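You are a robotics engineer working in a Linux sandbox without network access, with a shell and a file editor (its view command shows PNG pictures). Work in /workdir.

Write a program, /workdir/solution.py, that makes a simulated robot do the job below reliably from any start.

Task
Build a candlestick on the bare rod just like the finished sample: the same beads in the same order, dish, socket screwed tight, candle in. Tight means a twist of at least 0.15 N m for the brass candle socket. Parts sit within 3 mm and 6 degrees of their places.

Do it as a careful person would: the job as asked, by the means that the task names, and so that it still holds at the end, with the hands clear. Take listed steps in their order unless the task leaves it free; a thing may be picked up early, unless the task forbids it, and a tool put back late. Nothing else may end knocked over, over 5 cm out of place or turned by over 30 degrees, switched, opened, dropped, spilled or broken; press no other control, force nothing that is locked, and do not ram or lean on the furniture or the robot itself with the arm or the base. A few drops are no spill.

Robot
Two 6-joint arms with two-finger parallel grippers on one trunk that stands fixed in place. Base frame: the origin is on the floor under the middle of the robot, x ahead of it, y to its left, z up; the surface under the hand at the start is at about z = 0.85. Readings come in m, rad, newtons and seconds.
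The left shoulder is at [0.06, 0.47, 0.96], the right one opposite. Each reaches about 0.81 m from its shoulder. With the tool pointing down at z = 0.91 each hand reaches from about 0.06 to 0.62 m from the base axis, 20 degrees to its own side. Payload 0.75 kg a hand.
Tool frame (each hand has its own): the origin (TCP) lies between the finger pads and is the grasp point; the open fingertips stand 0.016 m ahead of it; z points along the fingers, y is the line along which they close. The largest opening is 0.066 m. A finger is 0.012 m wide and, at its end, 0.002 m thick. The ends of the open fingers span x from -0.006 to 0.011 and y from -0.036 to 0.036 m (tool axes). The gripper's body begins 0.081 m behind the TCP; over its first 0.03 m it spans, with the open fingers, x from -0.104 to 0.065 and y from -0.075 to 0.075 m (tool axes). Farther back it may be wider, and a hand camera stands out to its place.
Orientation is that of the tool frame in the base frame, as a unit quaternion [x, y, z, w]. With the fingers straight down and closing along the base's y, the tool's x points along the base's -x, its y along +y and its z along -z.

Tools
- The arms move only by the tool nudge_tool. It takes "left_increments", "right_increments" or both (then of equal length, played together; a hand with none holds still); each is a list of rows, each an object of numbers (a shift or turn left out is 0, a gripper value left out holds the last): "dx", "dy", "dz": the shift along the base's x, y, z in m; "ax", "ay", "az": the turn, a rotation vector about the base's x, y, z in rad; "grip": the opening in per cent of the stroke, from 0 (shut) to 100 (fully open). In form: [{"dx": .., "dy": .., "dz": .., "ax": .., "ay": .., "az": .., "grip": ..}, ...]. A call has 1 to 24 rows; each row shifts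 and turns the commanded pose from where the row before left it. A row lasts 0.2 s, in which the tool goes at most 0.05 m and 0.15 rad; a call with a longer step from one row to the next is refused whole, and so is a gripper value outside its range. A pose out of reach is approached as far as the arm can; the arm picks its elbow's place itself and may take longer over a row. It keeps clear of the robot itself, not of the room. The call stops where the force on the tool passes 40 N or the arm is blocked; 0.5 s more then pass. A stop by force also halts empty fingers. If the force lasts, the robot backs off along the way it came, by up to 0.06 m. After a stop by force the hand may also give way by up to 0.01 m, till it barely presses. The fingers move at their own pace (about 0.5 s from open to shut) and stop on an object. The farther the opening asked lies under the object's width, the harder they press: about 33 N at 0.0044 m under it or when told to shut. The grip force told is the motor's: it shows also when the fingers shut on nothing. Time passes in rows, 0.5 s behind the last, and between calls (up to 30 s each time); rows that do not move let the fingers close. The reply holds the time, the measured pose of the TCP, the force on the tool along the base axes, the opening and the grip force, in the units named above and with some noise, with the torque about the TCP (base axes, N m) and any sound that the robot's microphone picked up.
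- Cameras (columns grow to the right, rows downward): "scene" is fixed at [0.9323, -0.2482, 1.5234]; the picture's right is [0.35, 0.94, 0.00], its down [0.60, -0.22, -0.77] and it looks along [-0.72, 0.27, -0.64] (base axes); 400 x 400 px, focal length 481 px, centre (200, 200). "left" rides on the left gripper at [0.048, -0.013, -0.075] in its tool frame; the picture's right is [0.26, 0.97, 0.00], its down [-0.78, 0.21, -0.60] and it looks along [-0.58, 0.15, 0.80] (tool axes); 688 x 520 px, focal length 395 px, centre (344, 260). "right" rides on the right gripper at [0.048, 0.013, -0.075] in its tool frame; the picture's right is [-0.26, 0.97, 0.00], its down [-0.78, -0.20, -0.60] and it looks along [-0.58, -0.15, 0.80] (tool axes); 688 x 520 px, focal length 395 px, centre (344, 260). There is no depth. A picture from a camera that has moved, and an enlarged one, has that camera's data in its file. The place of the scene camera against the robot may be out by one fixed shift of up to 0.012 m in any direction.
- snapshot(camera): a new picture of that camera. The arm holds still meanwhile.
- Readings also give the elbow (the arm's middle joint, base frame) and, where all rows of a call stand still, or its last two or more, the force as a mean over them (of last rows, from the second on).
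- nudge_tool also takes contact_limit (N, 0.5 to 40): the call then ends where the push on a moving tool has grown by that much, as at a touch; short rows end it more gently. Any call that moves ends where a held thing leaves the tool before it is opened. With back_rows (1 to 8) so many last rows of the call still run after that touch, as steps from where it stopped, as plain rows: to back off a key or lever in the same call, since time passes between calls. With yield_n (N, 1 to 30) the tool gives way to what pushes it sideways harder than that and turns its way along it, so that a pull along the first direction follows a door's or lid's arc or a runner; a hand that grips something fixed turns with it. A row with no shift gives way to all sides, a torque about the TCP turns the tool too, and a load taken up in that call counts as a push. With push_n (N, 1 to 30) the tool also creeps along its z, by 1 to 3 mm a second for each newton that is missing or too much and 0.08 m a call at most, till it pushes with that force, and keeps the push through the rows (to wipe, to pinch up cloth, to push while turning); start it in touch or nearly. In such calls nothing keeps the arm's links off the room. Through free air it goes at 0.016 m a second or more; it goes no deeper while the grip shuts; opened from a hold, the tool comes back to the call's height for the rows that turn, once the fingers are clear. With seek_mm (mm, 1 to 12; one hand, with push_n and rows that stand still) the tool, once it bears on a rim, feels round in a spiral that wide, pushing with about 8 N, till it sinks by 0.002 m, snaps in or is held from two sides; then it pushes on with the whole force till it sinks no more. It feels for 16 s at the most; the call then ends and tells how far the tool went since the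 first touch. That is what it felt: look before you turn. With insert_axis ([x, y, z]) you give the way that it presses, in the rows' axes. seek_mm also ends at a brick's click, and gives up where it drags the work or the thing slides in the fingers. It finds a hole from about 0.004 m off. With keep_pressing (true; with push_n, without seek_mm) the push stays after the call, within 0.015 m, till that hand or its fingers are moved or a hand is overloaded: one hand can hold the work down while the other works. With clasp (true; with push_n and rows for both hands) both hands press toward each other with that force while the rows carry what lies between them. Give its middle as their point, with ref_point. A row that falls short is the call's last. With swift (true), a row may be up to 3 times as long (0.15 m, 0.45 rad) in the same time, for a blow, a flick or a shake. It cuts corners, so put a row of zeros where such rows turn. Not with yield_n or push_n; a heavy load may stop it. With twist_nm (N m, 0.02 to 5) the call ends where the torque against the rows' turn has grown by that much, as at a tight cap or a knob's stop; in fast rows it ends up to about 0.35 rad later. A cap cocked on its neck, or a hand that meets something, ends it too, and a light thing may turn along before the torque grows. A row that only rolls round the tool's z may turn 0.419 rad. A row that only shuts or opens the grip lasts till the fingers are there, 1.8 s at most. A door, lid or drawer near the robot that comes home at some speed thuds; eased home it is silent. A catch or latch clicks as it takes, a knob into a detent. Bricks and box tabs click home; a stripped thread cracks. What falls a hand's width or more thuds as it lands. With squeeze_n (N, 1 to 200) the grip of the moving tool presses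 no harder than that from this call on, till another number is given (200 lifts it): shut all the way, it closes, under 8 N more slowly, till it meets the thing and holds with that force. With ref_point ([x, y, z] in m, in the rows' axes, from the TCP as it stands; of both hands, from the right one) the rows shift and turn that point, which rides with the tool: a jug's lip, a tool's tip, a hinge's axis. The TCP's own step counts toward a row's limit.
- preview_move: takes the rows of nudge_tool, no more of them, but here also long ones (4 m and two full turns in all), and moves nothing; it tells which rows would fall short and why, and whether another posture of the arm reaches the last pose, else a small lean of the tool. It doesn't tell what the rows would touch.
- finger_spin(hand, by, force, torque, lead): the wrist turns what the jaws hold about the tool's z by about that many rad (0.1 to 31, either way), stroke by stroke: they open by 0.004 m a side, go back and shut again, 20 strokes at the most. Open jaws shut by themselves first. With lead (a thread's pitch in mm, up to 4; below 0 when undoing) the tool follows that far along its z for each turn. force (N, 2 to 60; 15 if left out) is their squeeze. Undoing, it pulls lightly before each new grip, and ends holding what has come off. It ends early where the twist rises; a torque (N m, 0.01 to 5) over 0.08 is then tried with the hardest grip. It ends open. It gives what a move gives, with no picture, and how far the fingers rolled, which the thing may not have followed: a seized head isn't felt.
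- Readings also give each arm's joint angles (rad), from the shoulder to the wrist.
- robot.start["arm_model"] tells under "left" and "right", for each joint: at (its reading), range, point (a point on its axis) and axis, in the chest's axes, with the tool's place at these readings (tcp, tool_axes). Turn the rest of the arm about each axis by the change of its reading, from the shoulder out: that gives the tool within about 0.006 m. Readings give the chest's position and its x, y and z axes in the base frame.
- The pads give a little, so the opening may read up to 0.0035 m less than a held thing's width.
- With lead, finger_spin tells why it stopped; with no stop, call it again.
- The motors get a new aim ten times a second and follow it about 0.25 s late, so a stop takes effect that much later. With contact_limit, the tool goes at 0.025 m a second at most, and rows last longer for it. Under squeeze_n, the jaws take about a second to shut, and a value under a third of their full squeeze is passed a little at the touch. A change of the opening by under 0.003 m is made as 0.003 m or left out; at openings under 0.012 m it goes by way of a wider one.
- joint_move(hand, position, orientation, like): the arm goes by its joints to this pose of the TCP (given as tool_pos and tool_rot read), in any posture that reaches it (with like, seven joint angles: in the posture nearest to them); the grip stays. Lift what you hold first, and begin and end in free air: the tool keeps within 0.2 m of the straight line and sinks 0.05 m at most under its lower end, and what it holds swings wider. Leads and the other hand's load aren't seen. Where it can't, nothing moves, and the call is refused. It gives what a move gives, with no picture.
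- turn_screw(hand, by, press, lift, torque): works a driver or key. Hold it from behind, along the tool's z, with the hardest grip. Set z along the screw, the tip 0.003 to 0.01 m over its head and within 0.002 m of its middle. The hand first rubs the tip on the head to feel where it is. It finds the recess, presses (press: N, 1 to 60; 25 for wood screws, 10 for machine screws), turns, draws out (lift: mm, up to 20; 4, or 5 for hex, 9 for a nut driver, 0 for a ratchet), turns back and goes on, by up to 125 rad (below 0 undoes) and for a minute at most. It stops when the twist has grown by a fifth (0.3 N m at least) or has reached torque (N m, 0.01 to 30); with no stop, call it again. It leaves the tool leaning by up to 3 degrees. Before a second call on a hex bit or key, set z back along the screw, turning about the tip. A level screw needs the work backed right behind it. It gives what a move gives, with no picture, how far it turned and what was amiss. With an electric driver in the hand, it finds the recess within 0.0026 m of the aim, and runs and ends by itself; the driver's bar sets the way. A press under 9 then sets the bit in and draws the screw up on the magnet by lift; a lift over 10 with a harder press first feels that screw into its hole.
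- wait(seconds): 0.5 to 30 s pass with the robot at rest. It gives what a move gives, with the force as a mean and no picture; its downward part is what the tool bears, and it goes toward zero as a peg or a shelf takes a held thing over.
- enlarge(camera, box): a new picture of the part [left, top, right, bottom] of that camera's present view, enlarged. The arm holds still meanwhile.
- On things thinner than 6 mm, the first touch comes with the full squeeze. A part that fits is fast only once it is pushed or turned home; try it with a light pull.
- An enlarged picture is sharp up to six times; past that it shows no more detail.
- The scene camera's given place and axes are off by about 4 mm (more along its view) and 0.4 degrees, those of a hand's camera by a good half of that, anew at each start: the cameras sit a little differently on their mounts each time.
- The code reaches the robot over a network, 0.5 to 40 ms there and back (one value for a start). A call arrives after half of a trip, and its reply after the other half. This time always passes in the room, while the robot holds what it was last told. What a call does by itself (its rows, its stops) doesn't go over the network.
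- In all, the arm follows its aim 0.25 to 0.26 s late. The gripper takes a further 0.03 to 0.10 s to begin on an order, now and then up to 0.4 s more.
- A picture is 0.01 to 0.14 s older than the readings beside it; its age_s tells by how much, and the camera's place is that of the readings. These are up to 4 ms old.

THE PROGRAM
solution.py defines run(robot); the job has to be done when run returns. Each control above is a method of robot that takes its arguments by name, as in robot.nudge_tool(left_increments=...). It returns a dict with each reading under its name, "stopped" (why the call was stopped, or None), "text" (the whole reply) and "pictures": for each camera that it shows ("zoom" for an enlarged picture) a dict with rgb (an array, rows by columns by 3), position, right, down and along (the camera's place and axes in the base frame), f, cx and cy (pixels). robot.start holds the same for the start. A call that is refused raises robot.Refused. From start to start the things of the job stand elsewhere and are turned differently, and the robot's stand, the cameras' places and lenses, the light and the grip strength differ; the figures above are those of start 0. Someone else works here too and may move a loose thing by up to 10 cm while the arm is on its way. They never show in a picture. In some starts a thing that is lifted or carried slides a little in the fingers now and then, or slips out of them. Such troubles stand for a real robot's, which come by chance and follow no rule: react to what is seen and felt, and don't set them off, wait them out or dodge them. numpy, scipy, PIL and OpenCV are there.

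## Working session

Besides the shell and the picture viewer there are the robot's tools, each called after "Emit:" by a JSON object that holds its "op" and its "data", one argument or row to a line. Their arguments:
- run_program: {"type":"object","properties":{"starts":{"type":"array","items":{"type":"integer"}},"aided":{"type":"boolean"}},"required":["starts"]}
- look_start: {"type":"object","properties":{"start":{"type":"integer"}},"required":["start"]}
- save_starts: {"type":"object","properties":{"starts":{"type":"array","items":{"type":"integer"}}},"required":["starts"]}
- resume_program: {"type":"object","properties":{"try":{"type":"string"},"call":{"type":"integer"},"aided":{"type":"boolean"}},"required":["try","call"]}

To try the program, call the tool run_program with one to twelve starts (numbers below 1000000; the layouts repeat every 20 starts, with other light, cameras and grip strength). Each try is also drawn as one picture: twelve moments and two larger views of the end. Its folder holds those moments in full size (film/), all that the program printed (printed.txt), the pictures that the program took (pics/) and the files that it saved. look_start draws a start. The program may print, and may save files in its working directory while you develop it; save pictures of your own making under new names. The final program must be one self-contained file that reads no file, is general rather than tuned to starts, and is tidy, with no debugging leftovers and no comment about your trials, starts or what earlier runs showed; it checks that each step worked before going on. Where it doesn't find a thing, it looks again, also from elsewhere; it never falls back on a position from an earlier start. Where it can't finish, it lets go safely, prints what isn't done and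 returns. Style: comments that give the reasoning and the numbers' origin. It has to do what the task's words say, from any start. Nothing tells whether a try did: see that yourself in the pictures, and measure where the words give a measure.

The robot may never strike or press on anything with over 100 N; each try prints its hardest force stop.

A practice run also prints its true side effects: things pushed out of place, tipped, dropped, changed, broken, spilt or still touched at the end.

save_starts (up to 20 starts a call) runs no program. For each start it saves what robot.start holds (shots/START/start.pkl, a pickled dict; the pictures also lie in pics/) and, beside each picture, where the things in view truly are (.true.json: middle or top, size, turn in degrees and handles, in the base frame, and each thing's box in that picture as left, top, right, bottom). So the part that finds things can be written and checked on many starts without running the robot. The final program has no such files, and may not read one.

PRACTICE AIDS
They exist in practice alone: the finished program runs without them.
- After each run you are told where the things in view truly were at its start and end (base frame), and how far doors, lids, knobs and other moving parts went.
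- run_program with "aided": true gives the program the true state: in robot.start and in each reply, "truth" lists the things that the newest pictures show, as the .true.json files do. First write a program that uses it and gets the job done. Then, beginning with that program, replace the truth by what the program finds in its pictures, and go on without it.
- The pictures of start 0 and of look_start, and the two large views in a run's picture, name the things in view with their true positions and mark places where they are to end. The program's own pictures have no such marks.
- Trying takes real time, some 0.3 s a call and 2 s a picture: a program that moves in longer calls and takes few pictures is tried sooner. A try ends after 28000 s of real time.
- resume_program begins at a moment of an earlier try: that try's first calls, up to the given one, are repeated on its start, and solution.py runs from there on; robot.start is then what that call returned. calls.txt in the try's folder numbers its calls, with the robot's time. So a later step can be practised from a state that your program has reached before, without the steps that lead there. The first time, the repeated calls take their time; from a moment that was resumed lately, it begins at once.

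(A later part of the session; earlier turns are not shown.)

```bash
cd /workdir; sed -n 1,400p src/p6_job.py
```

```text
# ----------------------------------------------------------------------------------------
# The job.
# ----------------------------------------------------------------------------------------

# Out of the fixed camera's way, with the fingertips higher than the sample.
PARK = {"left": np.array([0.21, 0.36, 1.14, -0.4, 0]), "right": np.array([0.23, -0.38, 1.14, 0.4, 0])}
FINGER_FRONT = 0.0093           # the fingertips reach this far along the tool's x
SWINGS = np.arange(-1.35, 1.36, 0.15)       # yaws that are tried, against the arm's own heading
# A grip is named by the hand's tilt when the part is upright. The first suits best; more tilt
# reaches farther. A toppled candle or socket needs the hand nearly level, or has to be turned round first.
GRIPS = (0.6, 0.45, 0.3, 0.7, 0.8)
TOPPLED_GRIPS = (1.1, 1.25, 1.4, 1.55, 1.9, 2.2, -1.0, -1.3)
TIGHT = 0.15                    # N m, as the task asks
# The foot turns along at about that twist, so one hand holds it down (N). The other presses only to
# follow the thread, since that uses up its fingers' hold (11 to 18 N); alone it has to press more.
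FOOT_PRESS, THREAD_PRESS, LONE_PRESS = 12, 2.5, 4
FOOT_JAWS = 0.05                # two fingertips this far apart keep the foot from spinning about them
BODY = 0.081                    # the gripper's body begins this far behind the TCP


def hold_offset(shape, tilt):
    """Where the TCP lies from an upright part's middle: ahead and up.

    The fingers meet a round part on an upright line, and cover most of it when their lowest
    corner lies on that line. They keep 1.8 mm over the table.
    """
    x = FINGER_FRONT * np.clip(tilt / 0.5, 0, 1)
    lowest = TIP * np.cos(tilt) + FINGER_FRONT * np.maximum(np.sin(tilt), 0)
    return x * np.cos(tilt) - TIP * np.sin(tilt), lowest + max(0.0018, shape.grip - 0.007) - shape.height / 2


def holding(shape, centre, yaw, tilt):
    """The poses in which the hand holds an upright part whose middle is at `centre`."""
    yaw, tilt = np.broadcast_arrays(yaw, tilt)
    ahead, up = hold_offset(shape, tilt)
    return np.stack([centre[0] + ahead * np.cos(yaw), centre[1] + ahead * np.sin(yaw), centre[2] + up, yaw, tilt], -1)


def grasps(arm, thing, grip):
    """The poses in which an arm could take a thing off the table with this grip."""
    if thing.upright():
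        return holding(thing.shape, thing.centre, arm.heading(thing.centre) + SWINGS, grip)
    poses = []
    for axis, sense in itertools.product([thing.axis, -thing.axis][:1 + thing.shape.reversible], (1, -1)):
        lean = angle(axis, UP)
        if thing.kind in BEADS and lean < 1.7:      # set down within 0.45 rad of upright, a bead rights itself
            lean = min(lean, 1.25)
        yaw, tilt = arm.facing(thing.centre, np.arctan2(sense * axis[1], sense * axis[0])), grip - sense * lean
        middle = thing.centre + (thing.shape.grip - thing.shape.height / 2) * axis
        poses.append(np.r_[middle - tool_axes(yaw, tilt) @ [0.004, 0, TIP - 0.007], yaw, tilt])    # 7 mm past its axis
    return np.array(poses)


def moved(poses, back=0.0, up=0.0, away=0.0):
    """Poses drawn back along the fingers, lifted, and drawn away on the level."""
    poses = np.array(poses, float)
    yaw, tilt = poses[..., 3], poses[..., 4]
    level = away + back * np.sin(tilt)
    poses[..., :3] += np.stack([-level * np.cos(yaw), -level * np.sin(yaw), up + back * np.cos(tilt)], -1)
    return poses


def place_and_axes(pose):
    return pose[:3], tool_axes(pose[3], pose[4])


def hover_gap(shape, tilt):
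    """The gap under a held part at which both cameras see the rod's tip 8 mm clear of it."""
    ahead, up = hold_offset(shape, tilt)
    x, _, z = CAMERA_PLACE["left"]
    behind, above = x * np.cos(tilt) - z * np.sin(tilt) - ahead, up - x * np.sin(tilt) - z * np.cos(tilt)
    r, height = shape.profile.T
    hidden = np.max((above - height) * behind / (behind - r)) - above - shape.height / 2
    return 0.008 + max(hidden, np.max(0.85 * r - height) - shape.height / 2)    # the fixed camera looks down at 40 degrees


def at_socket(centre, yaw, tilt):
    """The poses for screwing: no table is in the way, so tilted fingers can reach up to 5 mm deeper."""
    return moved(holding(SHAPES["socket"], centre, yaw, tilt), away=-0.001 - 0.004 * min(tilt / 0.6, 1))


def on_foot(centre, yaws):
    """The poses in which the fingertips rest on the foot, midway between its rim and the lowest bead.

    At a tilt of 0.95 the gripper's body passes the dish, and its camera the table, by over 15 mm.
    """
    tilts = np.full(len(yaws), 0.95)
    tips = np.c_[centre[0] - 0.035 * np.cos(yaws), centre[1] - 0.035 * np.sin(yaws), 0 * yaws + TABLE + 0.019]
    return np.c_[tips - tool_axes(yaws, tilts) @ [FINGER_FRONT, 0, TIP], yaws, tilts]


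def name_of(kind):
    return kind + " bead" if kind in BEADS else kind


def jaw_width(shape):
    """The opening in which a part has 10 mm on each side, as far as the hand opens."""
    return min(OPEN, 2 * shape.radius + 0.02)


def holds(arm, shape):
    """Whether the opening suits the part; it may read 3.5 mm less than the part's width."""
    return -0.005 < arm.width - 2 * shape.radius < 0.002


class Gauge:
    """Tells from the wrist's readings how hard the socket resists.

    They hold the joints' friction, which is the same at the same place of each stroke.
    """

    NOISE = 0.028               # N m, the scatter of readings while nothing resists
    BEARING, PROOF = 0.02, TIGHT + 0.01     # the friction itself is known to about 0.01 N m

    def __init__(self):
        self.readings = []      # of the present stroke: the angle in it, and the reading
        self.idle = []          # the same, from strokes in which nothing resisted

    def twist(self):
        """The twist that is sure: the best mean of a run of readings, less three times its noise."""
        if not self.idle:
            return 0
        twists = [reading - np.mean([idle for at, idle in self.idle if abs(at - place) < 0.5])
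                  for place, reading in self.readings]
        self.twists = twists  #DEV
        return max(np.mean(twists[i:j]) - 3 * self.NOISE / np.sqrt(j - i)
                   for i, j in itertools.combinations(range(len(twists) + 1), 2))


class Job:
    def __init__(self, robot):
        self.robot, self.room = robot, Room(robot)
        self.arms = self.room.arms
        self.parked = []
        self.to_do = ["beads", "dish", "socket", "candle"]
        self.failures = 0       # how often a held part has failed to go on
        self.doubts = []        # what has been done, but couldn't be confirmed

    # --- getting about

    def way_to(self, arm, goal):
        """Over the rod if possible, since the candlestick may be moved while the hand is on its way."""
        below = TIP + 0.01 if arm.load is None else 0.008 + np.max(-(arm.load.points() @ arm.R.T)[:, 2])
        for floor in (ROD_TOP + below, TABLE + 0.09):
            way = find_way(arm, arm.pose(), goal, cloud_of(arm), self.room.obstacles(), floor)
            if way is not None:
                return way
            log("   no way over", floor)  #DEV
        raise Setback("there is no free way")

    def go(self, arm, goal):
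        if arm.other is not self.room.steadier:
            self.park(arm.other)
        way = self.way_to(arm, goal)
        self.parked = [other for other in self.parked if other is not arm]
        travel(arm, way)

    def park(self, arm):
        if arm not in self.parked:
            travel(arm, self.way_to(arm, PARK[arm.name]))
            self.parked.append(arm)

    def clear_view(self):
        """Nothing is known yet, so the hands rise over everything before they draw back."""
        for arm in self.arms:
            here = arm.pose()
            travel(arm, [here, np.r_[here[:2], 1.15, here[3:]], PARK[arm.name]])
        self.parked = list(self.arms)

    def free_poses(self, arm, z, swing, tilt):
        """Poses at a height with room all round; `swing` is the hand's yaw against the arm's."""
        places = grid(np.arange(0.16, 0.5, 0.02), np.arange(-0.44, 0.45, 0.02), [z])
        poses = np.c_[places, arm.heading(places) + swing, np.full(len(places), tilt)]
        poses = poses[reach_margin(arm, poses) > 0.015]
        return poses[clearance(arm, poses, hand_points(OPEN), self.room.obstacles()) > 0.035]

    # --- looking

    def views(self):
        """Views of the table, ever more troublesome: the fixed camera's, then the hands' from above."""
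        yield self.room.overview()
        for arm in self.arms:
            self.park(arm)
        yield self.room.overview()
        unseen = grid(np.arange(0.2, 0.65, 0.03), np.arange(-0.55, 0.56, 0.03), [TABLE])
        for arm, swing in itertools.product(self.arms, (0, 0.7, -0.7)):
            poses = self.free_poses(arm, SAMPLE_TOP + 0.035, swing, 0.15)
            if len(poses):
                seen, distance = arm.would_see(poses, unseen)
                best = np.argmax(np.sum(seen / distance, axis=1))
                unseen = unseen[~seen[best] | (distance[best] > 0.4)]
                self.go(arm, poses[best])
                yield arm.look()

    def find_foot(self, level, other):
        for view in self.views():
            foot = self.room.find_foot(view, level, other)
            if foot:
                return foot
        raise GiveUp("a candlestick can't be found")

    def survey(self):
        self.room.sample = self.find_foot(STACK_TOP, None)
        self.room.foot = self.find_foot(FOOT_TOP, self.room.sample)
        self.room.survey()

    def locate(self, kind):
        """Finds where a part has got to: True on the candlestick, False on the table."""
        if any(self.room.shows_seated(arm.look(), kind) for arm in self.arms if arm not in self.parked):
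            return True
        for view in self.views():
            if self.room.shows_seated(view, kind):
                return True
            if self.room.find_part(view, kind, fallen=True):
                return False
        raise GiveUp("the %s can't be found" % name_of(kind))

    def learn_errors(self, arm):
        """Looks at the beads from poses that differ in every joint, to find the arm's errors."""
        been = []
        for z, swing, tilt in ((1.08, 0, 0), (1.06, -0.7, 0.3), (0.98, -0.5, 0.6), (1.06, 0.1, 0.6),
                               (0.99, 0.7, 0.3), (0.98, 0.3, 0)):
            poses = self.free_poses(arm, z, swing, tilt)
            seen, distance = arm.would_see(poses, np.array([t.centre for t in self.room.things.values() if t.kind in BEADS]))
            merit = np.sqrt(np.sum(seen * np.minimum(1, 0.2 / distance), axis=1))
            for pose in been:
                merit -= 0.5 * np.exp(-np.sum((poses - pose)[:, :2] ** 2, axis=1) / 0.1 ** 2)
            been.append(poses[np.argmax(merit)])
            self.go(arm, been[-1])
            fits = self.room.observe(arm.look(), BEADS)
            log("cal", arm.name, been[-1] * 1e3, len(fits), "miss", np.median(MISS.get(arm.name, 0)).round(2), arm.errors[:6] * 1e3)  #DEV
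        arm.calibrated = self.room.scene.calibrated = True

    def read_order(self, foot):
        """The beads on a candlestick, read from the side by the nearer hand."""
        points = np.array([np.r_[foot.centre[:2], z] for z in np.linspace(FOOT_TOP, STACK_TOP, 8)])
        arm = min(self.arms, key=lambda arm: flat(arm.shoulder - foot.centre))
        for swing in (0, 0.4, -0.4):
            poses = np.vstack([self.free_poses(arm, z, swing, 0.65) for z in (0.98, 1.01)])
            seen, distance = arm.would_see(poses, points)
            self.go(arm, poses[np.argmax(seen.sum(axis=1) - 10 * np.abs(distance.mean(axis=1) - 0.22))])
            order = read_beads(arm.look(), foot.centre)
            log("order", order)  #DEV
            if order:
                return order
        raise Setback("the order of the beads can't be read")

    # --- choosing arm and posture

    def best_pose(self, arm, stages, cloud, others, least_reach):
        """Of some moves, each given by its stages, the merit and first pose of that with the most room."""
        reach = np.min([reach_margin(arm, stage) for stage in stages], axis=0)
        gap = np.min([clearance(arm, stage, cloud, others) for stage in stages], axis=0)
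        merit = np.minimum(gap / 0.015, 1) + 0.5 * np.minimum(reach / 0.03, 1) - 0.2 * np.abs(stages[0][:, 3] - arm.heading(stages[0]))
        merit[(gap < 0.003) | (reach < least_reach)] = -np.inf
        return merit.max(), stages[0][np.argmax(merit)]

    def at_table(self, arm, thing, grip):
        """The merit and the pose with which an arm can take a thing, or set it down."""
        poses = grasps(arm, thing, grip)
        poses = poses[(poses[:, 4] > -0.5) & (poses[:, 4] < 0.85)]      # else the gripper's body nears the table
        if not len(poses):
            return -np.inf, None
        stages = [moved(poses, back=back) for back in (0, 0.015, 0.03, 0.05)] + [moved(poses, up=0.04)]
        return self.best_pose(arm, stages, hand_points(jaw_width(thing.shape)), self.room.obstacles(without=thing), 0.006)

    def at_rod(self, arm, kind, grip):
        """The merit and the pose from which an arm can put a part on the candlestick."""
        room, shape = self.room, SHAPES[kind]
        if not -0.1 < grip < 1.7:
            return -np.inf, None
        poses = holding(shape, room.top() + shape.height / 2 * UP, arm.heading(room.top()) + SWINGS, grip)
        low = moved(poses, up=-self.depth_for(kind, grip))
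        stages = [moved(poses, up=hover_gap(shape, grip) + 0.005), low, moved(low, away=0.05)]
        return self.best_pose(arm, stages, hand_points(jaw_width(shape)), room.obstacles(without=room.foot), 0.01)

    def depth_for(self, kind, grip):
        """How far below the top the hand takes a part: to its seat, or till the rod nears the palm."""
        shape = SHAPES[kind]
        seat = self.room.top()[2] - self.room.seat(kind)[2] + shape.height / 2
        # A level hand has the rod beside its palm, but its camera hangs toward the table.
        palm = (BODY - 0.012) / np.cos(grip) if grip < 0.9 else 0.05
        return min(seat, palm + hold_offset(shape, grip)[1] + shape.height / 2)

    def best_carry(self, thing, at_goal):
        """The merit, arm, grip and first pose of the best way to take a thing to a goal."""
        ways = []
        for arm, grip in itertools.product(self.arms, GRIPS if thing.upright() else GRIPS + TOPPLED_GRIPS):
            merit, pose = self.at_table(arm, thing, grip)
            if merit > -np.inf:
                merit += at_goal(arm, grip) - abs(grip - GRIPS[0])
            ways.append((merit, arm, grip, pose))
        return max(ways, key=lambda way: way[0])

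    def free_places(self, kind, upright):
        """Where a part could be put down: between the places at which things have stood, central ones first."""
        shape = SHAPES[kind]
        places = grid(np.arange(0.2, 0.6, 0.025), np.arange(-0.4, 0.4, 0.025), [TABLE + 0.005])
        places = places[[cv2.pointPolygonTest(self.room.ground, tuple(place[:2]), True) > 0.005 for place in places]]
        room_needed = 0.025 + (shape.radius if upright else np.hypot(*shape.profile.T).max())
        places = places[gap_to(places[:, None], self.room.obstacles(without=self.room.things.get(kind))) > room_needed]
        return [Thing(kind, np.r_[x, y, shape.rest(axis)], axis) for x, y, _ in sorted(places, key=lambda p: abs(p[1]) + 0.5 * p[0])
                for axis in ([UP] if upright else toppled_axes(shape)[:12:2])]

    def relay(self, kind):
        """Puts a part where an arm that reaches the candlestick can take it; a bead is stood up as well."""
        thing = self.room.things.pop(kind)
        at_rod = {(arm, grip): self.at_rod(arm, kind, grip)[0] for arm in self.arms for grip in GRIPS + TOPPLED_GRIPS}
        options = []
        for place in self.free_places(kind, thing.upright() or kind in BEADS):
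            second = self.best_carry(place, lambda *way: at_rod[way])[0]
            if second > -np.inf:
                first = self.best_carry(thing, lambda arm, grip: self.at_table(arm, place, grip)[0])
                options += [(first[0] + second, place, first)] if first[0] > -np.inf else []
            if len(options) == 12:
                break
        self.room.things[kind] = thing
        if not options:
            raise GiveUp("no hand can bring the %s to the rod" % name_of(kind))
        _, place, (_, arm, grip, pose) = max(options, key=lambda option: option[0])
        log("relay", kind, place.centre * 1e3)  #DEV
        self.pick_up(arm, kind, grip, pose)
        self.set_down(arm, place, self.at_table(arm, place, grip)[1])
        self.locate(kind)       # it may have rocked or rolled

    # --- picking up and setting down

    def reach_to(self, arm, pose, near):
        """Moves straight to a pose, and makes sure that nothing has held the hand back."""
        arm.straight(*place_and_axes(pose), step=0.008)
        arm.settle(*place_and_axes(pose), near=near, height=near)
        if np.linalg.norm(arm.p - pose[:3]) > near + 0.003:
            raise Setback("something is in the hand's way")

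    def pick_up(self, arm, kind, grip, planned):
        thing, shape = self.room.things[kind], SHAPES[kind]
        self.go(arm, moved(planned, back=0.05))
        fits = self.room.observe(arm.look(), LOOSE)
        log("pick", kind, arm.name, "yaw %.2f tilt %.2f" % tuple(planned[3:]), thing.centre * 1e3, kind in fits and ((fits[kind].centre - thing.centre) * 1e3, round(fits[kind].merit, 2)), len(fits), "miss", np.median(MISS[arm.name]).round(2))  #DEV
        if kind not in fits:
            self.room.missed.append(self.room.things.pop(kind))
        if self.room.things.get(kind) is not thing:
            raise Setback("it isn't where it was")
        if self.room.check() > 0.008 or self.room.things.get(kind) is not thing:
            raise Setback("things have been moved")
        arm.grip(jaw_width(shape))
        goal = min(grasps(arm, thing, grip), key=lambda pose: np.abs(pose - planned)[3:].sum())
        for back, near in ((0.03, 0.002), (0.006, 0.0015), (0, 0.001)):
            self.reach_to(arm, moved(goal, back=back), near)
        arm.grip(0, squeeze_n=15)
        arm.rest()
        log("   width %.1f" % (arm.width * 1e3), "of %.1f" % (shape.radius * 2e3), (arm.p - goal[:3]) * 1e3)  #DEV
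        del self.room.things[kind]
        if not holds(arm, shape):
            raise Setback("the fingers missed it")
        arm.load = Thing(kind, arm.R.T @ (thing.centre - arm.p) * [1, 0, 1], tool_axes(0, grip).T @ UP)
        arm.straight(arm.p + 0.04 * UP, step=0.01)

    def fetch(self, kind):
        """Takes a part from the table; returns the arm that holds it."""
        for _ in range(3):
            thing = self.room.things[kind]
            merit, arm, grip, pose = self.best_carry(thing, lambda arm, grip: self.at_rod(arm, kind, grip)[0])
            if merit > -np.inf and (thing.upright() or kind not in BEADS):  # a toppled bead hides its hole
                self.pick_up(arm, kind, grip, pose)
                return arm
            self.relay(kind)
        raise Setback("it is out of reach")

    def set_down(self, arm, place, pose):
        self.go(arm, moved(pose, up=0.04))
        if place.kind in ("candle", "socket"):  # tall parts have to come down straight
            with contextlib.suppress(Setback):
                self.see_load(arm)
        axis = place.axis * np.sign(place.axis @ arm.R @ arm.load.axis)
        for gap in (0.015, 0.004):
            self.carry(arm, place.centre + gap * UP, axis, near=0.002)
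        arm.sink(arm.p[2] - self.carrying(arm, place.centre, axis)[0][2] + 0.001)
        self.room.things[place.kind] = Thing(place.kind, np.r_[(arm.p + arm.R @ arm.load.centre)[:2], place.centre[2]], place.axis)
        self.let_go(arm, back=0.05)

    def put_away(self, arm):
        """Sets the load down wherever there is most room for it."""
        grip = arm.grip_tilt()
        options = [(*self.at_table(arm, place, grip), place) for place in self.free_places(arm.load.kind, -0.5 < grip < 0.85)]
        merit, pose, place = max(options, key=lambda option: option[0], default=(-np.inf, None, None))
        if merit == -np.inf:
            raise Setback("there is no room to put it down")
        self.set_down(arm, place, pose)

    def let_go(self, arm, **retreat):
        arm.grip(jaw_width(arm.load.shape))
        arm.load = None
        arm.straight(*place_and_axes(moved(arm.pose(), **retreat)), step=0.01)

    # --- putting on the rod

    def fit_load(self, arm, view, shift=0.006, lean=0.12):
```

```bash
cd /workdir; sed -n 400,800p src/p6_job.py
```

```text
    def fit_load(self, arm, view, shift=0.006, lean=0.12):
        """The held part's pose in a view. The fingers hide none of it from their own camera."""
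        if view.camera is arm:
            view.free[:] = 1
        return fit_part(view, arm.load.kind, arm.p + arm.R @ arm.load.centre, arm.R @ arm.load.axis, shift, lean, shift)

    def see_load(self, arm):
        """Measures how the part sits in the fingers; returns the view and the fit."""
        view = arm.look()
        if not holds(arm, arm.load.shape):
            raise Setback("it has slipped out")
        fit = self.fit_load(arm, view)
        if fit.support < 0.7:       # it may have slid or swung farther
            fit = max(fit, self.fit_load(arm, view, 0.015, 0.4), key=lambda fit: fit.support)
        log("   load sup %.2f" % fit.support, (arm.R.T @ (fit.centre - arm.p) - arm.load.centre) * 1e3, "lean %.3f" % angle(arm.R.T @ fit.axis, arm.load.axis))  #DEV
        if fit.support < 0.5:
            raise Setback("it can't be made out in the fingers")
        arm.load.centre, arm.load.axis = arm.R.T @ (fit.centre - arm.p), arm.R.T @ fit.axis
        return view, fit

    def aim(self, arm):
        """Measures the held part against the candlestick's top, and returns where that is for this arm.

        Each camera sees both, so its own errors drop out; one supplies the depth that the other lacks.
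        """
        room, load = self.room, arm.load
        view, part = self.see_load(arm)
        view.block(arm.p + load.points() @ arm.R.T, 3)
        pairs = [(part, room.fit_top(view, room.top()))]
        top = pairs[0][1].centre if pairs[0][1].support > 0.55 else room.top()
        view = room.hide_arms(room.scene.look_at(column(*top[:2], 0.03, part.centre[2] + 0.03, FOOT_TOP)))
        part = self.fit_load(arm, view, 0.002, 0.03)
        view.block(arm.p + load.points() @ arm.R.T, 3)
        pairs.append((part, room.fit_top(view, top)))
        for a, b in pairs: log("   part sup %.2f seen %.2f" % (a.support, a.seen), "top sup %.2f seen %.2f" % (b.support, b.seen), (b.centre - room.top()) * 1e3, np.sqrt(np.diag(b.doubt))[:3] * 1e3, "d", (a.centre - b.centre) * 1e3)  #DEV
        held = pairs[0][0].centre
        pairs = [(a, b) for a, b in pairs if min(a.support, b.support) > 0.55 and b.seen > 0.25]
        if not pairs:
            raise Lost("the candlestick isn't where it was")
        # Where it was last seen counts too, as good to 2 mm: the candle hides the socket from the hand.
        top = held - fuse([a.centre - b.centre for a, b in pairs] + [held - room.top()],
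                          [(a.doubt + b.doubt)[:3, :3] for a, b in pairs] + [0.002 ** 2 * np.eye(3)])
        log("   top", (top - room.top()) * 1e3)  #DEV
        room.foot.centre[:2] = top[:2]
        return top

    def carrying(self, arm, centre, axis=UP):
        """The tool's pose at which its load has this middle and axis."""
        R = turn(np.cross(arm.R @ arm.load.axis, axis)) @ arm.R
        return centre - R @ arm.load.centre, R

    def carry(self, arm, centre, axis=UP, near=None):
        """Brings the load's middle straight to a place; returns how far it stays above."""
        p, R = self.carrying(arm, centre, axis)
        arm.straight(p, R, step=0.004)
        if near:
            arm.settle(p, R, near=near, height=near)
        if not holds(arm, arm.load.shape):
            raise Setback("it has slipped out")
        return arm.p[2] - p[2]

    def enter(self, arm, touching, depth):
        """Lowers the load from just over the place at which it touches; tells whether it goes in.

        The joints stick and slip by a millimetre or two. A part that comes down beside its
        hole rests there lightly, and drops in as it is slid toward the middle.
        """
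        for gap in (0.016, 0.007):
            self.carry(arm, touching + gap * UP)
        p, R = self.carrying(arm, touching)
        miss = arm.line_up(p, R)
        log("   lined up %.2f" % (miss * 1e3), (arm.p - p) * 1e3)  #DEV
        for step in range(6):
            if step % 2:
                arm.adjust((p - arm.p) * [1, 1, 0], np.zeros(3), upright=0.1, shoulder=False)
            else:
                arm.sink(np.clip(arm.p[2] - p[2], 0, 0.02) + (0.005 if step == 0 else 0.003))
            log("   enter", step, (arm.p - p) * 1e3)  #DEV
            if arm.p[2] < p[2] - depth:
                return True
        return False

    def lower(self, arm, touching, last):
        """Takes a load that has gone in down to the depth `last`, or till it sticks; returns its depth."""
        for depth in np.linspace(0.005, last, int((last - 0.005) / 0.018) + 2)[1:]:
            lag = self.carry(arm, touching - depth * UP)
            log("   depth %.0f lag %.1f" % (depth * 1e3, lag * 1e3), arm.force)  #DEV
            if lag > 0.008:
                break
        return depth - lag

    def mount(self, arm):
        """Puts the load on the rod, or into the socket, and lets go."""
        room, shape, kind, grip = self.room, arm.load.shape, arm.load.kind, arm.grip_tilt()
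        half, gap = shape.height / 2 * UP, hover_gap(shape, grip) * UP
        merit, pose = self.at_rod(arm, kind, grip)
        if merit == -np.inf:
            self.put_away(arm)
            raise Setback("this hand doesn't reach the rod")
        self.go(arm, pose)
        # If two tries fail, the cameras err: it feels about, first along their line of sight.
        for aside in ((0, 0), (0, 0), (1, 0), (-1, 0), (0, 1), (0, -1)):
            self.carry(arm, room.top() + half + gap, near=0.003)
            touching = self.aim(arm) + half + about(2, pose[3]) @ np.r_[aside, 0] * 0.0025
            if self.enter(arm, touching, 0.0025 if kind == "socket" else 0.003):
                break
        else:
            raise Setback("it doesn't go on")
        # It would have sunk just as well if the candlestick had been taken from under it.
        if flat(room.follow_foot(room.overview(), room.foot, room.level(), room.sample).centre - room.foot.centre) > 0.008:
            raise Lost("the candlestick has been moved")
        if kind == "socket":
            self.start_thread(arm, touching)
        elif self.lower(arm, touching, self.depth_for(kind, grip) - 0.002) < 0.005:
            raise Setback("it sticks")
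        if kind == "candle":
            arm.sink(0.004)
            arm.press(7)
            log("   candle", (arm.p + arm.R @ arm.load.centre - touching) * 1e3, arm.force)  #DEV
            arm.press(0)
        self.let_go(arm, away=0.05)

    # --- screwing

    def swing_range(self, arm, centre, tilt):
        """How far to either side of the arm's own heading the hand can go round the socket."""
        ends, cloud = [], hand_points(jaw_width(SHAPES["socket"]))
        for side in (1, -1):
            swings = side * np.arange(0, 1.45, 0.1)
            poses = at_socket(centre, arm.heading(centre) + swings, tilt)
            free = (reach_margin(arm, poses) > 0.015) & (clearance(arm, poses, cloud, self.room.obstacles(self.room.foot)) > 0.015)
            ends.append(swings[max(np.cumprod(free).sum() - 1, 0)])
        return ends

    def go_round(self, arm, centre, tilt, swing):
        """Takes the open hand round the socket's axis."""
        turned = wrap(arm.heading(centre) + swing - arm.pose()[3])
        poses = at_socket(centre, arm.pose()[3] + np.linspace(0, turned, int(abs(turned) / 0.14) + 2)[1:], tilt)
        arm.through(poses[:, :3], tool_axes(poses[:, 3], poses[:, 4]))

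    def stroke(self, arm, centre, angles):
        """The joint angles that turn the hand clockwise by these angles about an upright axis.

        They are played as they are. Steering by the readings would fight the thread, and
        tip or lift the candlestick. An upright hand only rolls, so that no other joint jolts it.
        """
        R = about(2, -angles)
        plan = np.unwrap(arm.read_joints(centre + R @ (arm.p - centre), R @ arm.R), axis=0)
        return plan if abs(arm.pose()[4]) > 0.07 else np.outer(angles, np.eye(6)[5])

    def start_thread(self, arm, touching):
        """A first part of a turn, so that the socket is caught before it is let go."""
        centre = arm.p + arm.R @ arm.load.centre
        angle = arm.pose()[3] - arm.heading(centre) - self.swing_range(arm, centre, arm.pose()[4])[1]
        plan = self.stroke(arm, centre, np.arange(0, max(angle, 0.1) + 0.05, 0.1))
        arm.press(THREAD_PRESS)
        arm.follow(plan[1:] - plan[0], 0.003, bound=True)
        depth = touching[2] - self.see_load(arm)[1].centre[2]       # it may have slid in the fingers instead
        log("   socket depth %.1f" % (depth * 1e3), "turned %.1f" % angle, arm.force)  #DEV
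        arm.press(0)
        if depth < 0.002:
            raise Setback("the thread doesn't take")
        self.room.socket_level = SOCKET_LOOSE

    def see_socket(self, arm, guess):
        view = arm.look()
        fit = max((fit_part(view, "socket", guess, UP, (off, off, off / 2), 0.006, 1.5 * off) for off in (0.003, 0.008)),
                  key=lambda fit: fit.support)
        log("  socket sup %.2f seen %.2f" % (fit.support, fit.seen), (fit.centre - guess) * 1e3, fit.centre * 1e3)  #DEV
        if fit.support < 0.55:
            raise Lost("the socket isn't where it was")
        self.room.foot.centre[:2] = fit.centre[:2]
        self.room.socket_level = np.clip(fit.centre[2] - SHAPES["socket"].height / 2, SOCKET_HOME, SOCKET_LOOSE)
        return fit.centre

    def turn_socket(self, arm, centre, angle, step, gauge, enough=np.inf):
        """One stroke, with a reading after each step, till the twist is `enough`; tells whether it came to bear.

        Fingers that slip round the socket soon roll off it, and would drag it along.
        """
        angles = np.linspace(0, angle, 3 * round(angle / step) + 1)     # three rows a step
        plan, width = self.stroke(arm, centre, angles), arm.width
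        gauge.readings = []
        row = []  #DEV
        for at in range(3, len(plan), 3):
            arm.follow(plan[at - 2:at + 1] - plan[at - 3], step / 100, bound=True)
            gauge.readings.append((angles[at], arm.twist))
            slipping = arm.width < width - 0.0006       # the reading moves in steps of up to 0.4 mm
            gauge.twist(); row.append((100 * (gauge.twists[-1] if gauge.idle else arm.twist), arm.force[2]))  #DEV
            if slipping or gauge.twist() > enough:
                break
        log("  twist/Fz", " | ".join(" ".join("%.0f" % x for x in c) for c in zip(*row)), "sure %.3f" % gauge.twist(), "slipping" * bool(slipping))  #DEV
        self.st("  end", arm, centre, arm.pose()[4])  #DEV
        return slipping or gauge.twist() > gauge.BEARING

    def tighten(self, arm, centre, tilt, first, last):
        """Turns stroke by stroke till two of them prove the socket tight; returns its place, and the surest twist."""
        room, shape, gauge = self.room, SHAPES["socket"], Gauge()
        self.go_round(arm, centre, tilt, first)
        self.turn_socket(arm, centre, first - last, 0.3, gauge)     # open fingers show the joints' own friction
        twists = []             # of the strokes since it began to bear
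        for _ in range(int(50 / (first - last)) + 12):              # six turns are 38 rad; the rest is for slip
            if not twists:
                gauge.idle += gauge.readings
            self.go_round(arm, centre, tilt, first)
            centre = self.see_socket(arm, centre)
            low = room.socket_level < SOCKET_HOME + 0.0018          # the camera's height is good to about 1 mm
            arm.settle(*place_and_axes(at_socket(centre, arm.heading(centre) + first, tilt)), near=0.001, height=0.0015)
            arm.grip(0, squeeze_n=200)
            if not holds(arm, shape):
                raise Setback("the fingers missed the socket")
            in_hand = arm.R.T @ (centre - arm.p)
            if not (twists and room.steadier):
                arm.press(THREAD_PRESS if room.steadier else LONE_PRESS)
            if twists:          # short, slow strokes with many readings, and all of the fingers' hold for the twist
                bears = self.turn_socket(arm, centre, min(0.5, first - last), 0.04, gauge, gauge.PROOF)
            else:
                bears = self.turn_socket(arm, centre, first - last, 0.3, gauge, gauge.BEARING if low else np.inf) and low
            centre = np.r_[(arm.p + arm.R @ in_hand)[:2], centre[2]]
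            if arm.push:
                arm.press(0)
            arm.grip(jaw_width(shape))
            twists = twists + [gauge.twist()] if bears else []
            # It is tight 0.5 rad after it begins to bear; weak fingers slip, and need several grips for that.
            if sum(twist > gauge.PROOF for twist in twists) == 2 or len(twists) > 9:
                return centre, max(twists)
        raise Setback("the socket doesn't come to bear")

    def steady(self, arm):
        """Has a hand hold the foot down, if it can get at it."""
        room = self.room
        poses = on_foot(room.foot.centre, arm.heading(room.foot.centre) + SWINGS)
        stages = [moved(poses, back=back) for back in (0, 0.03, 0.06)]
        merit, pose = self.best_pose(arm, stages, hand_points(FOOT_JAWS), room.obstacles(without=room.foot), 0.006)
        log("steady", arm.name, "merit %.2f swing %.2f" % (merit, pose[3] - arm.heading(pose)))  #DEV
        if merit == -np.inf:
            return
        self.go(arm, moved(pose, back=0.06))
        arm.grip(FOOT_JAWS)
        if room.check() > 0.008:
            raise Setback("things have been moved")
        view = arm.look(); view.block(column(*room.foot.centre[:2], 0.025, ROD_TOP, FOOT_TOP)); fit = fit_part(view, "foot", room.foot.centre, UP, 0.004, 0.01, 0.006); log("   foot sup %.2f seen %.2f" % (fit.support, fit.seen), (fit.centre - room.foot.centre) * 1e3, arm.q * 100)  #DEV
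        for back in (0.02, 0):
            self.reach_to(arm, moved(pose, back=back, up=0.005), 0.002)
        arm.sink(arm.p[2] - pose[2] + 0.001)
        log("   touch", (arm.p - pose[:3]) * 1e3, arm.force)  #DEV
        arm.press(FOOT_PRESS)
        log("   pressed", (arm.p - pose[:3]) * 1e3, arm.force); self.st("   ", arm, room.seat("socket"), 0)  #DEV
        if np.linalg.norm(arm.p - pose[:3]) > 0.009:    # beside the foot they would sink by 19 mm
            raise Setback("the fingers missed the foot")
        room.steadier = arm

    def screwing_posture(self, arms):
        """The arm and tilt that give the longest stroke, and its ends. An upright hand turns most truly."""
        postures = [(arm, tilt, self.swing_range(arm, self.room.seat("socket"), tilt))
                    for arm in arms for tilt in np.arange(0, 0.8, 0.15)]
        return max(postures, key=lambda posture: np.ptp(posture[2]) - 1.5 * posture[1])

    def screw(self):
        """One hand holds the foot while the other screws the socket home."""
        room, shape = self.room, SHAPES["socket"]
        arm = self.screwing_posture(self.arms)[0]
        self.steady(arm.other)
        _, tilt, (first, last) = self.screwing_posture([arm])
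        log("screw", arm.name, "tilt %.2f" % tilt, "%.1f %.1f" % (first, last))  #DEV
        if first - last < 0.4:
            raise GiveUp("no hand can turn the socket")
        centre, retreat = room.seat("socket"), {"away": 0.04} if tilt > 0.4 else {"back": 0.04}
        self.go(arm, moved(at_socket(centre, arm.heading(centre), tilt), **retreat))
        arm.grip(jaw_width(shape))
        centre = self.see_socket(arm, centre)
        self.reach_to(arm, at_socket(centre, arm.heading(centre), tilt), 0.002)
        centre, twist = self.tighten(arm, centre, tilt, first, last)
        self.see_socket(arm, centre)
        arm.straight(*place_and_axes(moved(arm.pose(), **retreat)), step=0.01)
        if room.steadier:
            log("   steadier", room.steadier.p * 1e3, room.steadier.force)  #DEV
            self.back_off(room.steadier)
        log("SCREWED %.3f level %.1f" % (twist, (room.socket_level - SOCKET_HOME) * 1e3))  #DEV
        if room.socket_level > SOCKET_HOME + 0.0018:
            raise Setback("the socket doesn't go down")
        room.socket_level = SOCKET_HOME
        if twist < TIGHT:
            self.doubts.append("the socket is as tight as the fingers can turn it, but only %.2f N m are sure" % twist)

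    # --- the steps, and what to do when one fails

    def holder(self):
        return next((arm for arm in self.arms if arm.load), None)

    def back_off(self, arm):
        """Gets a hand clear from wherever it has been left."""
        if arm is self.room.steadier:           # the other hand is above it, and goes first
            self.park(arm.other)
            self.room.steadier = None
        arm.rest()
        if arm.push:
            arm.press(0)
        at_rod = flat(arm.p - self.room.foot.centre) < 0.035 if self.room.foot else False
        if arm.load and holds(arm, arm.load.shape):
            lowest = np.min((arm.p + arm.load.points() @ arm.R.T)[:, 2])
            lift = (self.room.top()[2] if at_rod else TABLE + 0.02) + 0.015 - lowest
            if lift > 0:
                arm.straight(arm.p + lift * UP, step=0.005)
            return
        arm.load = None
        arm.grip(min(OPEN, arm.width + 0.02) if arm.width > 0.005 else 0.04)
        if at_rod or arm.p[2] < TABLE + 0.05:
            level = at_rod and (arm.pose()[4] > 0.4 or arm.p[2] < ROD_TOP)
            arm.straight(*place_and_axes(moved(arm.pose(), **{"away" if level else "back": 0.05})), step=0.01)

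    def clear_hands(self):
        for arm in sorted(self.arms, key=lambda arm: arm is self.room.steadier):
            for _ in range(3 * (arm not in self.parked)):
                with contextlib.suppress(Setback):
                    self.back_off(arm)
                    break

    def persist(self, step, *arguments, tries=3):
        """Does a step, and begins it anew after a setback."""
        lost = False
        for _ in range(tries):
            try:
                if lost:
                    self.room.foot = self.find_foot(self.room.level(), self.room.sample)
                return step(*arguments)
            except Setback as setback:
                log("SETBACK", step.__name__, arguments[:1], setback, self.robot.n)  #DEV
                reason, lost = str(setback), isinstance(setback, Lost)
                self.clear_hands()
        raise GiveUp(reason)

    def put_on(self, kind):
        """Brings a part to its place from wherever it is, and sees that it sits there."""
        room = self.room
        room.check()
        if self.holder():
            self.failures += 1
            if self.failures % 3 == 0:          # a new grip may do better
                self.put_away(self.holder())
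        if self.holder() or kind in room.things or not self.locate(kind):
            room.built = [other for other in room.built if other != kind]
            self.mount(self.holder() or self.fetch(kind))
            if not self.locate(kind):
                raise Setback("it has fallen off")
        if kind not in room.built:
            room.built.append(kind)
        if kind == "socket":
            self.screw()
        log("DONE", kind, self.robot.n, self.robot.clock)  #DEV

    def build(self):
        self.persist(self.clear_view)
        self.persist(self.survey)
        for arm in self.arms[::-1]:
            self.persist(self.learn_errors, arm)
        self.persist(self.survey)
        self.to_do = self.persist(self.read_order, self.room.sample) + self.to_do[1:]
        for kind in self.to_do:                 # a part that isn't known can't be kept clear of
            if kind not in self.room.things:
                self.persist(self.locate, kind)
        while self.to_do:
            self.persist(self.put_on, self.to_do[0], tries=10)
            self.to_do.pop(0)

    def wind_up(self):
        """Puts down what is still held, and takes the hands out of the way."""
        with contextlib.suppress(GiveUp):
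            if self.holder():
                self.persist(self.put_away, self.holder())
            for arm in self.arms:
                self.persist(self.park, arm)
```

```bash
cd /workdir; ls runs/028_start16 | head; ls runs/028_start16/film | head -20; grep -n -A70 "DROP socket" runs/028_start16/log.txt | cut -c1-200 | head -150
```

```text
calls.txt
film
film.png
log.pkl
log.txt
pics
printed.txt
solution.py
00_0s.png
01_58s.png
02_103s.png
03_164s.png
04_264s.png
05_340s.png
06_412s.png
07_476s.png
08_543s.png
09_579s.png
10_638s.png
11_696s.png
155:DROP socket [0.357, -0.247, 0.866] 53
156-SETBACK put_on ('socket',) dropped 327
157-   seated sup 0.00 seen 0.00 inside 0.00 [0. 0. 0.] lean 0.000
158-   seated sup 0.14 seen 1.00 inside 0.05 [-3.2 -1.3  1.2] lean 0.000
159-  find socket [ 355.5 -248.6  865. ] [  0.   0. 100.] merit 0.61
160-  find socket [ 351.4 -241.   863.8] [ 99.4 -11.   -0. ] merit 0.40
161-  find socket [ 357.9 -246.8  863.8] [84.3 53.8 -0. ] merit 0.49
162-  find socket [ 359.1 -246.8  863.8] [33.  94.4 -0.1] merit 0.42
163-  find socket [ 357.7 -246.7  863.8] [10.4 99.5 -0. ] merit 0.69
164-  find socket [ 356.7 -246.8  863.8] [-33.2  94.3  -0. ] merit 0.67
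165-  find socket [ 354.5 -248.3  863.8] [-80.6  59.3  -0. ] merit 0.47
166-  find socket [ 354.1 -243.9  863.8] [-99.2 -12.5  -0. ] merit 0.50
167-  find socket [ 357.1 -243.7  863.8] [-84.6 -53.2   0. ] merit 0.46
168-  find socket [ 357.5 -243.   863.7] [-49.1 -87.1  -0. ] merit 0.53
169-  find socket [ 357.8 -244.   863.8] [ -7.6 -99.7   0. ] merit 0.51
170-  find socket [ 357.9 -244.1  863.8] [ 43.4 -90.1   0. ] merit 0.55
171-  find socket [ 350.6 -245.7  863.8] [ 84.8 -53.1  -0. ] merit 0.55
172-  find socket [ 355.  -250.3  865. ] [  0.   0. 100.] merit 0.61
173-  find socket [ 351.4 -241.2  863.7] [ 99.1 -13.2   0. ] merit 0.35
174-  find socket [ 357.9 -246.9  863.8] [82.9 55.9  0. ] merit 0.54
175-  find socket [ 358.5 -247.1  863.8] [28.3 95.9 -0. ] merit 0.42
176-  find socket [ 358.1 -246.4  863.8] [ 4.3 99.9 -0.1] merit 0.67
177-  find socket [ 356.7 -246.8  863.8] [-33.2  94.3  -0. ] merit 0.58
178-  find socket [ 354.6 -248.5  863.8] [-80.7  59.    0. ] merit 0.55
179-  find socket [ 354.1 -243.9  863.8] [-99.5  -9.5  -0. ] merit 0.51
180-  find socket [ 356.9 -243.6  863.8] [-83.5 -55.   -0. ] merit 0.45
181-  find socket [ 359.3 -243.4  863.8] [-48.1 -87.7   0. ] merit 0.42
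182-  find socket [ 357.9 -244.   863.8] [-12.9 -99.2   0.1] merit 0.57
183-  find socket [ 357.3 -244.4  863.8] [ 33.1 -94.4   0.1] merit 0.57
184-  find socket [ 350.3 -245.6  863.8] [ 84.3 -53.8  -0. ] merit 0.51
185-pick socket right yaw 1.39 tilt 0.60 [ 355.5 -248.5  865. ] (array([ 2.8,  0.9, -0. ]), np.float64(0.55)) 5 miss 1.3
186-   width 27.0 of 27.5 [-0.7  0.7 -2. ]
187-   load sup 0.64 [-3.9  1.1  1.7] lean 0.275
188-   part sup 0.64 seen 1.00 top sup 0.83 seen 0.91 [0.2 0.1 0.1] [0.9 0.9 1.1] d [ 0.6  5.7 31.4]
189-   part sup 0.53 seen 0.48 top sup 0.93 seen 1.00 [-0.7 -0.1  0.4] [3.  3.  4.7] d [ 3.1  6.4 30.4]
190-   top [0.2 0.1 0.1]
191-   lined up 0.53 [-0.8 -1.   4. ]
192-   enter 0 [-1.7 -1.9 -1.7]
193-   enter 1 [ 1.3  2.2 -1. ]
194-   enter 2 [ 1.1  1.8 -2.4]
195-   enter 3 [ 0.7  1.5 -2.5]
196-   load sup 0.68 [ 2.4 -0.4 -4.1] lean 0.206
197-   socket depth 0.4 turned 1.1 [-4.  -8.2  2.3]
198-SETBACK put_on ('socket',) the thread doesn't take 367
199-   load sup 0.71 [ 0.  -0.1  0.1] lean 0.031
200-   part sup 0.71 seen 1.00 top sup 0.78 seen 1.00 [-0.5 -0.4 -0.6] [0.4 0.9 1.4] d [ 0.7  1.1 36. ]
201-   part sup 0.00 seen 0.00 top sup 1.00 seen 0.24 [-0.6 -0.5 -0. ] [3.1 3.1 4.8] d [ 0.8  1.2 35.4]
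202-   top [-0.5 -0.4 -0.6]
203-   lined up 0.70 [-0.8  0.1  4.1]
204-   enter 0 [-1.  1.  0.]
205-   enter 1 [-0.8  1.  -0.1]
206-   enter 2 [-0.7  1.  -0. ]
207-   enter 3 [-0.7  1.1 -0.1]
208-   enter 4 [-0.5  1.3 -0.3]
209-   enter 5 [-0.4  1.8 -0.9]
210-   load sup 0.68 [-0.2 -0.  -0.5] lean 0.087
211-   part sup 0.68 seen 1.00 top sup 0.96 seen 1.00 [ 0.1 -0.5 -0.6] [0.4 0.8 1.5] d [ 0.   0.4 38.8]
212-   part sup 0.00 seen 0.00 top sup 0.96 seen 0.27 [ 0.2 -0.3  0. ] [3.1 3.1 4.8] d [-0.1  0.2 38.2]
213-   top [ 0.  -0.5 -0.5]
214-   lined up 0.52 [-1.1 -0.4  6.2]
215-   enter 0 [-2.  -0.6 -0.4]
216-   enter 1 [-0.   2.  -1.2]
217-   enter 2 [ 0.3  2.2 -1.5]
218-   enter 3 [-0.3  1.3 -1.4]
219-   enter 4 [-0.1  1.3 -1.5]
220-   enter 5 [-0.2  1.7 -1.9]
221-   load sup 0.70 [-0.4 -0.1 -0.3] lean 0.064
222-   part sup 0.70 seen 1.00 top sup 0.96 seen 0.75 [0.4 0.5 0. ] [0.5 1.4 1.7] d [ 1.6 -1.  35.3]
223-   part sup 0.00 seen 0.00 top sup 1.00 seen 0.13 [ 0.1  0.2 -0. ] [3.1 3.1 4.8] d [ 1.9 -0.7 35.3]
224-   top [0.3 0.3 0. ]
225-   lined up 0.40 [-0.9 -0.8  4.6]
```

```bash
cd /workdir; cat dev/e18.py dev/e16.py dev/last.py dev/sum.sh dev/ang.py dev/log.py dev/rec.py
```

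```text
_mount=Job.mount; DROPPED=set()
def _m(self,arm):
    kind=arm.load.kind
    if kind in DROPPED or kind=='teal': return _mount(self,arm)
    DROPPED.add(kind); rng=np.random.default_rng(int(self.room.foot.centre[0]*1e4)+len(DROPPED))
    grip=arm.grip_tilt(); turn_by=rng.uniform(.7,1.) if kind in('yellow','green') else 1.1 if kind in('pink','orange') else .5
    opts=[(*self.at_table(arm,pl,grip),pl) for pl in self.free_places(kind,True)]
    opts=[o for o in opts if o[0]>-np.inf and min(clearance(arm,moved(o[1]+[0,0,.025,0,-turn_by*k],back=b),hand_points(OPEN),self.room.obstacles())[0] for b in(0,.05) for k in(.5,1))>.015 and reach_margin(arm,o[1]+[0,0,.025,0,-turn_by])[0]>.005]
    if not opts: log('no place to drop'); return _mount(self,arm)
    _,pose,pl=opts[rng.integers(len(opts))]
    pose=moved(pose,up=.04); self.go(arm,pose)
    pose[4]-=turn_by; pose[2]-=.02
    arm.straight(*place_and_axes(pose)); arm.grip(OPEN); arm.rest(3)
    arm.look(); log('DROP',kind,self.robot.truth[kind]['centre'],self.robot.truth[kind]['tilt'])
    raise Setback('dropped')
Job.mount=_m
_sd=Job.set_down
def _s(self,arm,place,pose):
    _sd(self,arm,place,pose); arm.look(); log('DROP set down',place.kind,place.centre*1e3,self.robot.truth[place.kind]['centre'],self.robot.truth[place.kind]['tilt'])
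Job.set_down=_s
Job.screw=lambda self: None
Job.read_order=lambda self,foot: ['teal','yellow','pink','green']
_put=Job.put_on
def _p(self,kind):
    if kind=='dish': return
    return _put(self,kind)
_p.__name__='put_on'; Job.put_on=_p
_run=run
def run(robot):
    import traceback,time
    robot=Rec(robot); t0=time.time()
    try: _run(robot)
    except Exception: log(traceback.format_exc()); print('EXC')
    finally:
        log('real %.0f s cpu %.0f'%(time.time()-t0,time.process_time()))
        robot.save(); open('log.txt','w').write('\n'.join(LOG))
exec(open('/workdir/dev/dv.py').read())
import sys
d=sorted(glob.glob('/workdir/runs/'+sys.argv[1]))[-1]; fs=sorted(glob.glob(d+'/pics/*.png'))
if sys.argv[2].startswith('-'): fs=fs[int(sys.argv[2]):]
else: fs=[f for n in sys.argv[2].split(',') for f in fs if int(os.path.basename(f).split('_')[0])==int(n)]
sheet([cv2.imread(f)[...,::-1] for f in fs],int(sys.argv[3]) if len(sys.argv)>3 else 3,int(sys.argv[4]) if len(sys.argv)>4 else 500,labels=[os.path.basename(f) for f in fs])
#!/bin/bash
for d in /workdir/runs/$1_*; do echo -n "== $(basename $d): "; grep -E "SETBACK|DONE|^real|Error|^<run_path>.*GiveUp|relay|no way|^screw|SCREWED" $d/log.txt | sed -E 's/DONE ([a-z]{2})[a-z]* .*/\1/; s/SETBACK put_on/SB/' | tr '\n' ';' | cut -c1-1100; echo; grep -E "Stopped|Not conf|EXC" $d/printed.txt; done
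import pickle,sys,glob,numpy as np
for d in sorted(sum([glob.glob('/workdir/runs/%s_*'%a) for a in sys.argv[1:]],[])):
    try: L=pickle.load(open(d+'/log.pkl','rb'))['log']
    except Exception as e: print(d,e); continue
    s=f=None; tot=0; last=None; f0=None; fy=0; g=0; lf=None; far=0; tilt=0
    for r in L:
        for t in r.get('truth') or []:
            if 'socket' in t['name']: s=t
            if 'candlestick foot' in t['name']: f=t
        if s and f and np.hypot(*(np.array(s['centre'])-f['centre'])[:2])<.006 and s['centre'][2]<1.0405:
            a=s['yaw']-f['yaw']
            if last is not None: tot+=(last-a+90)%360-90; fy+=(f['yaw']-lf+180)%360-180
            else: f0=np.array(f['centre'])
            last=a; lf=f['yaw']; far=max(far,np.hypot(*(f['centre']-f0)[:2])); tilt=max(tilt,f['tilt'])
            g=max(g,r.get('left_grasp_force',0),r.get('right_grasp_force',0))
    print(d.split('/')[-1],'turned',tot,'foot moved %.0f mm'%(far*1e3),'turned',fy,'tilt',tilt,'grip',g)


# ---- development only
LOG=[]
def log(*a):
    with np.printoptions(precision=1,suppress=True,linewidth=200):
        LOG.append(' '.join(str(x) for x in a))
MISS={}
def log_misses(camera,own,miss):
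    MISS[getattr(camera,'name','scene')]=np.linalg.norm(miss,axis=1)
def _st(self,n,a,centre,tilt):
    T=self.robot.truth; s,f=T.get('socket'),T.get('foot')
    e=a.p-at_socket(centre,a.pose()[3],tilt)[:3]
    log(n,e*1e3,'Fz %.0f T %.2f w %.1f'%(a.force[2],a.twist,a.width*1e3),*(() if s is None else (s['centre'],f['yaw'],f['tilt'],(s['yaw']-f['yaw'])%360)))
Job.st=_st


# ---- development only: records every call
import pickle as _pk
class Rec:
    def __init__(s,r):
        s._r=r; s.start=r.start; s.Refused=r.Refused; s.log=[]; s.truth={}; s.n=0; s._t(r.start); s.clock=0
    def _t(s,r):
        K={'teal':'teal','yellow':'yellow','green':'green','blue':'blue ball','purple':'purple','red':'red ring','pink':'pink','black':'black disc','orange':'orange','dish':'drip dish','socket':'socket','candle':'cream candle','foot':'candlestick foot','sample':'sample','block':'candle block'}
        for t in r.get('truth') or []:
            for k,n in K.items():
                if n in t['name'] and 'centre' in t: s.truth[k]=t
            if 'cup' in t['name']: s.truth['cup%d'%round(t['centre'][1]*20)]=t
    def __getattr__(s,name):
        f=getattr(s._r,name)
        def g(**k):
            r=f(**k); s._t(r); s.n+=1; s.clock=r.get('clock',s.clock)
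            d={a:b for a,b in r.items() if a!='pictures'}; d.update(call=name,args=k,n=s.n)
            if r.get('pictures'): d['pics']={c:{a:b for a,b in p.items() if a!='rgb'} for c,p in r['pictures'].items()}
            s.log.append(d); return r
        return g
    def save(s,**k): _pk.dump(dict(log=s.log,start=s.start,**k),open('log.pkl','wb'))
def _register():
    import sys,types
    m=types.ModuleType('sol'); m.__dict__.update(globals()); sys.modules['sol']=m
    for v in list(globals().values()):
        if isinstance(v,type) and v.__module__==__name__: v.__module__='sol'
def checkpoint(job,name):
    _register()
    class P(_pk.Pickler):
        def persistent_id(s,o): return 'robot' if isinstance(o,Rec) else None
    with open('ckpt_%s.pkl'%name,'wb') as f: P(f).dump((job,job.robot.n,job.robot.truth))
    log('CHECKPOINT',name,'call',job.robot.n)
def restore(robot,path):
    _register()
    class U(_pk.Unpickler):
        def persistent_load(s,o): return robot
    job,robot.n,t=U(open(path,'rb')).load(); robot.truth={**t,**robot.truth}
    return job
```

```bash
cd /workdir; sed -n 226,330p runs/028_start16/log.txt | grep -v "  find" | cut -c1-200
```

```text
   enter 0 [ 0.6  1.2 -6.2]
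   load sup 0.95 [-8.  -4.5  2.9] lean 0.484
   socket depth 19.3 turned 0.0 [ 5.1  4.7 -1.1]
   seated sup 0.30 seen 1.00 inside 0.20 [-2.3  0.1 -2.1] lean 0.001
   seated sup 0.16 seen 0.72 inside 0.05 [-3.1 -0.4  1.7] lean 0.000
SETBACK put_on ('socket',) it has fallen off 430
relay socket [325.  125.  863.8]
pick socket left yaw -1.39 tilt 0.57 [529.7 162.2 863.7] (array([0., 0., 0.]), np.float64(0.99)) 3 miss 0.46
SETBACK put_on ('socket',) stopped in row 6 (left hand): the force on the tool passed its limit at 45 N (the readings are from after the stop); the commanded pose is now the measured one 443
relay socket [325.  125.  863.8]
pick socket left yaw -1.40 tilt 0.57 [529.9 162.3 863.7] (array([0., 0., 0.]), np.float64(1.0)) 5 miss 0.47
SETBACK put_on ('socket',) stopped in row 2 (left hand): the force on the tool passed its limit at 40 N (the readings are from after the stop); the commanded pose is now the measured one 457
relay socket [325.  125.  863.8]
pick socket left yaw -1.40 tilt 0.57 [529.9 162.5 863.7] (array([0., 0., 0.]), np.float64(0.98)) 4 miss 0.47
SETBACK put_on ('socket',) something is in the hand's way 481
relay socket [325.  125.  863.8]
pick socket left yaw -1.40 tilt 0.57 [530.  162.3 863.7] (array([0., 0., 0.]), np.float64(1.0)) 5 miss 0.47
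SETBACK put_on ('socket',) something is in the hand's way 501
relay socket [325.  125.  863.8]
pick socket left yaw -1.40 tilt 0.57 [530.  162.3 863.7] (array([-4.7, -1. , -0. ]), np.float64(0.98)) 3 miss 0.48
SETBACK put_on ('socket',) it isn't where it was 508
Traceback (most recent call last):
  File "solution.py", line 2178, in run
    job.build()
    ~~~~~~~~~^^
  File "solution.py", line 2163, in build
    self.persist(self.put_on, self.to_do[0], tries=10)
    ~~~~~~~~~~~~^^^^^^^^^^^^^^^^^^^^^^^^^^^^^^^^^^^^^^
  File "solution.py", line 2126, in persist
    return step(*arguments)
  File "solution.py", line 2265, in _p
    return _put(self,kind)
  File "solution.py", line 2143, in put_on
    self.mount(self.holder() or self.fetch(kind))
                                ~~~~~~~~~~^^^^^^
  File "solution.py", line 1770, in fetch
    self.relay(kind)
    ~~~~~~~~~~^^^^^^
  File "solution.py", line 1722, in relay
    raise GiveUp("no hand can bring the %s to the rod" % name_of(kind))
<run_path>.GiveUp: no hand can bring the socket to the rod

real 567 s cpu 111
```

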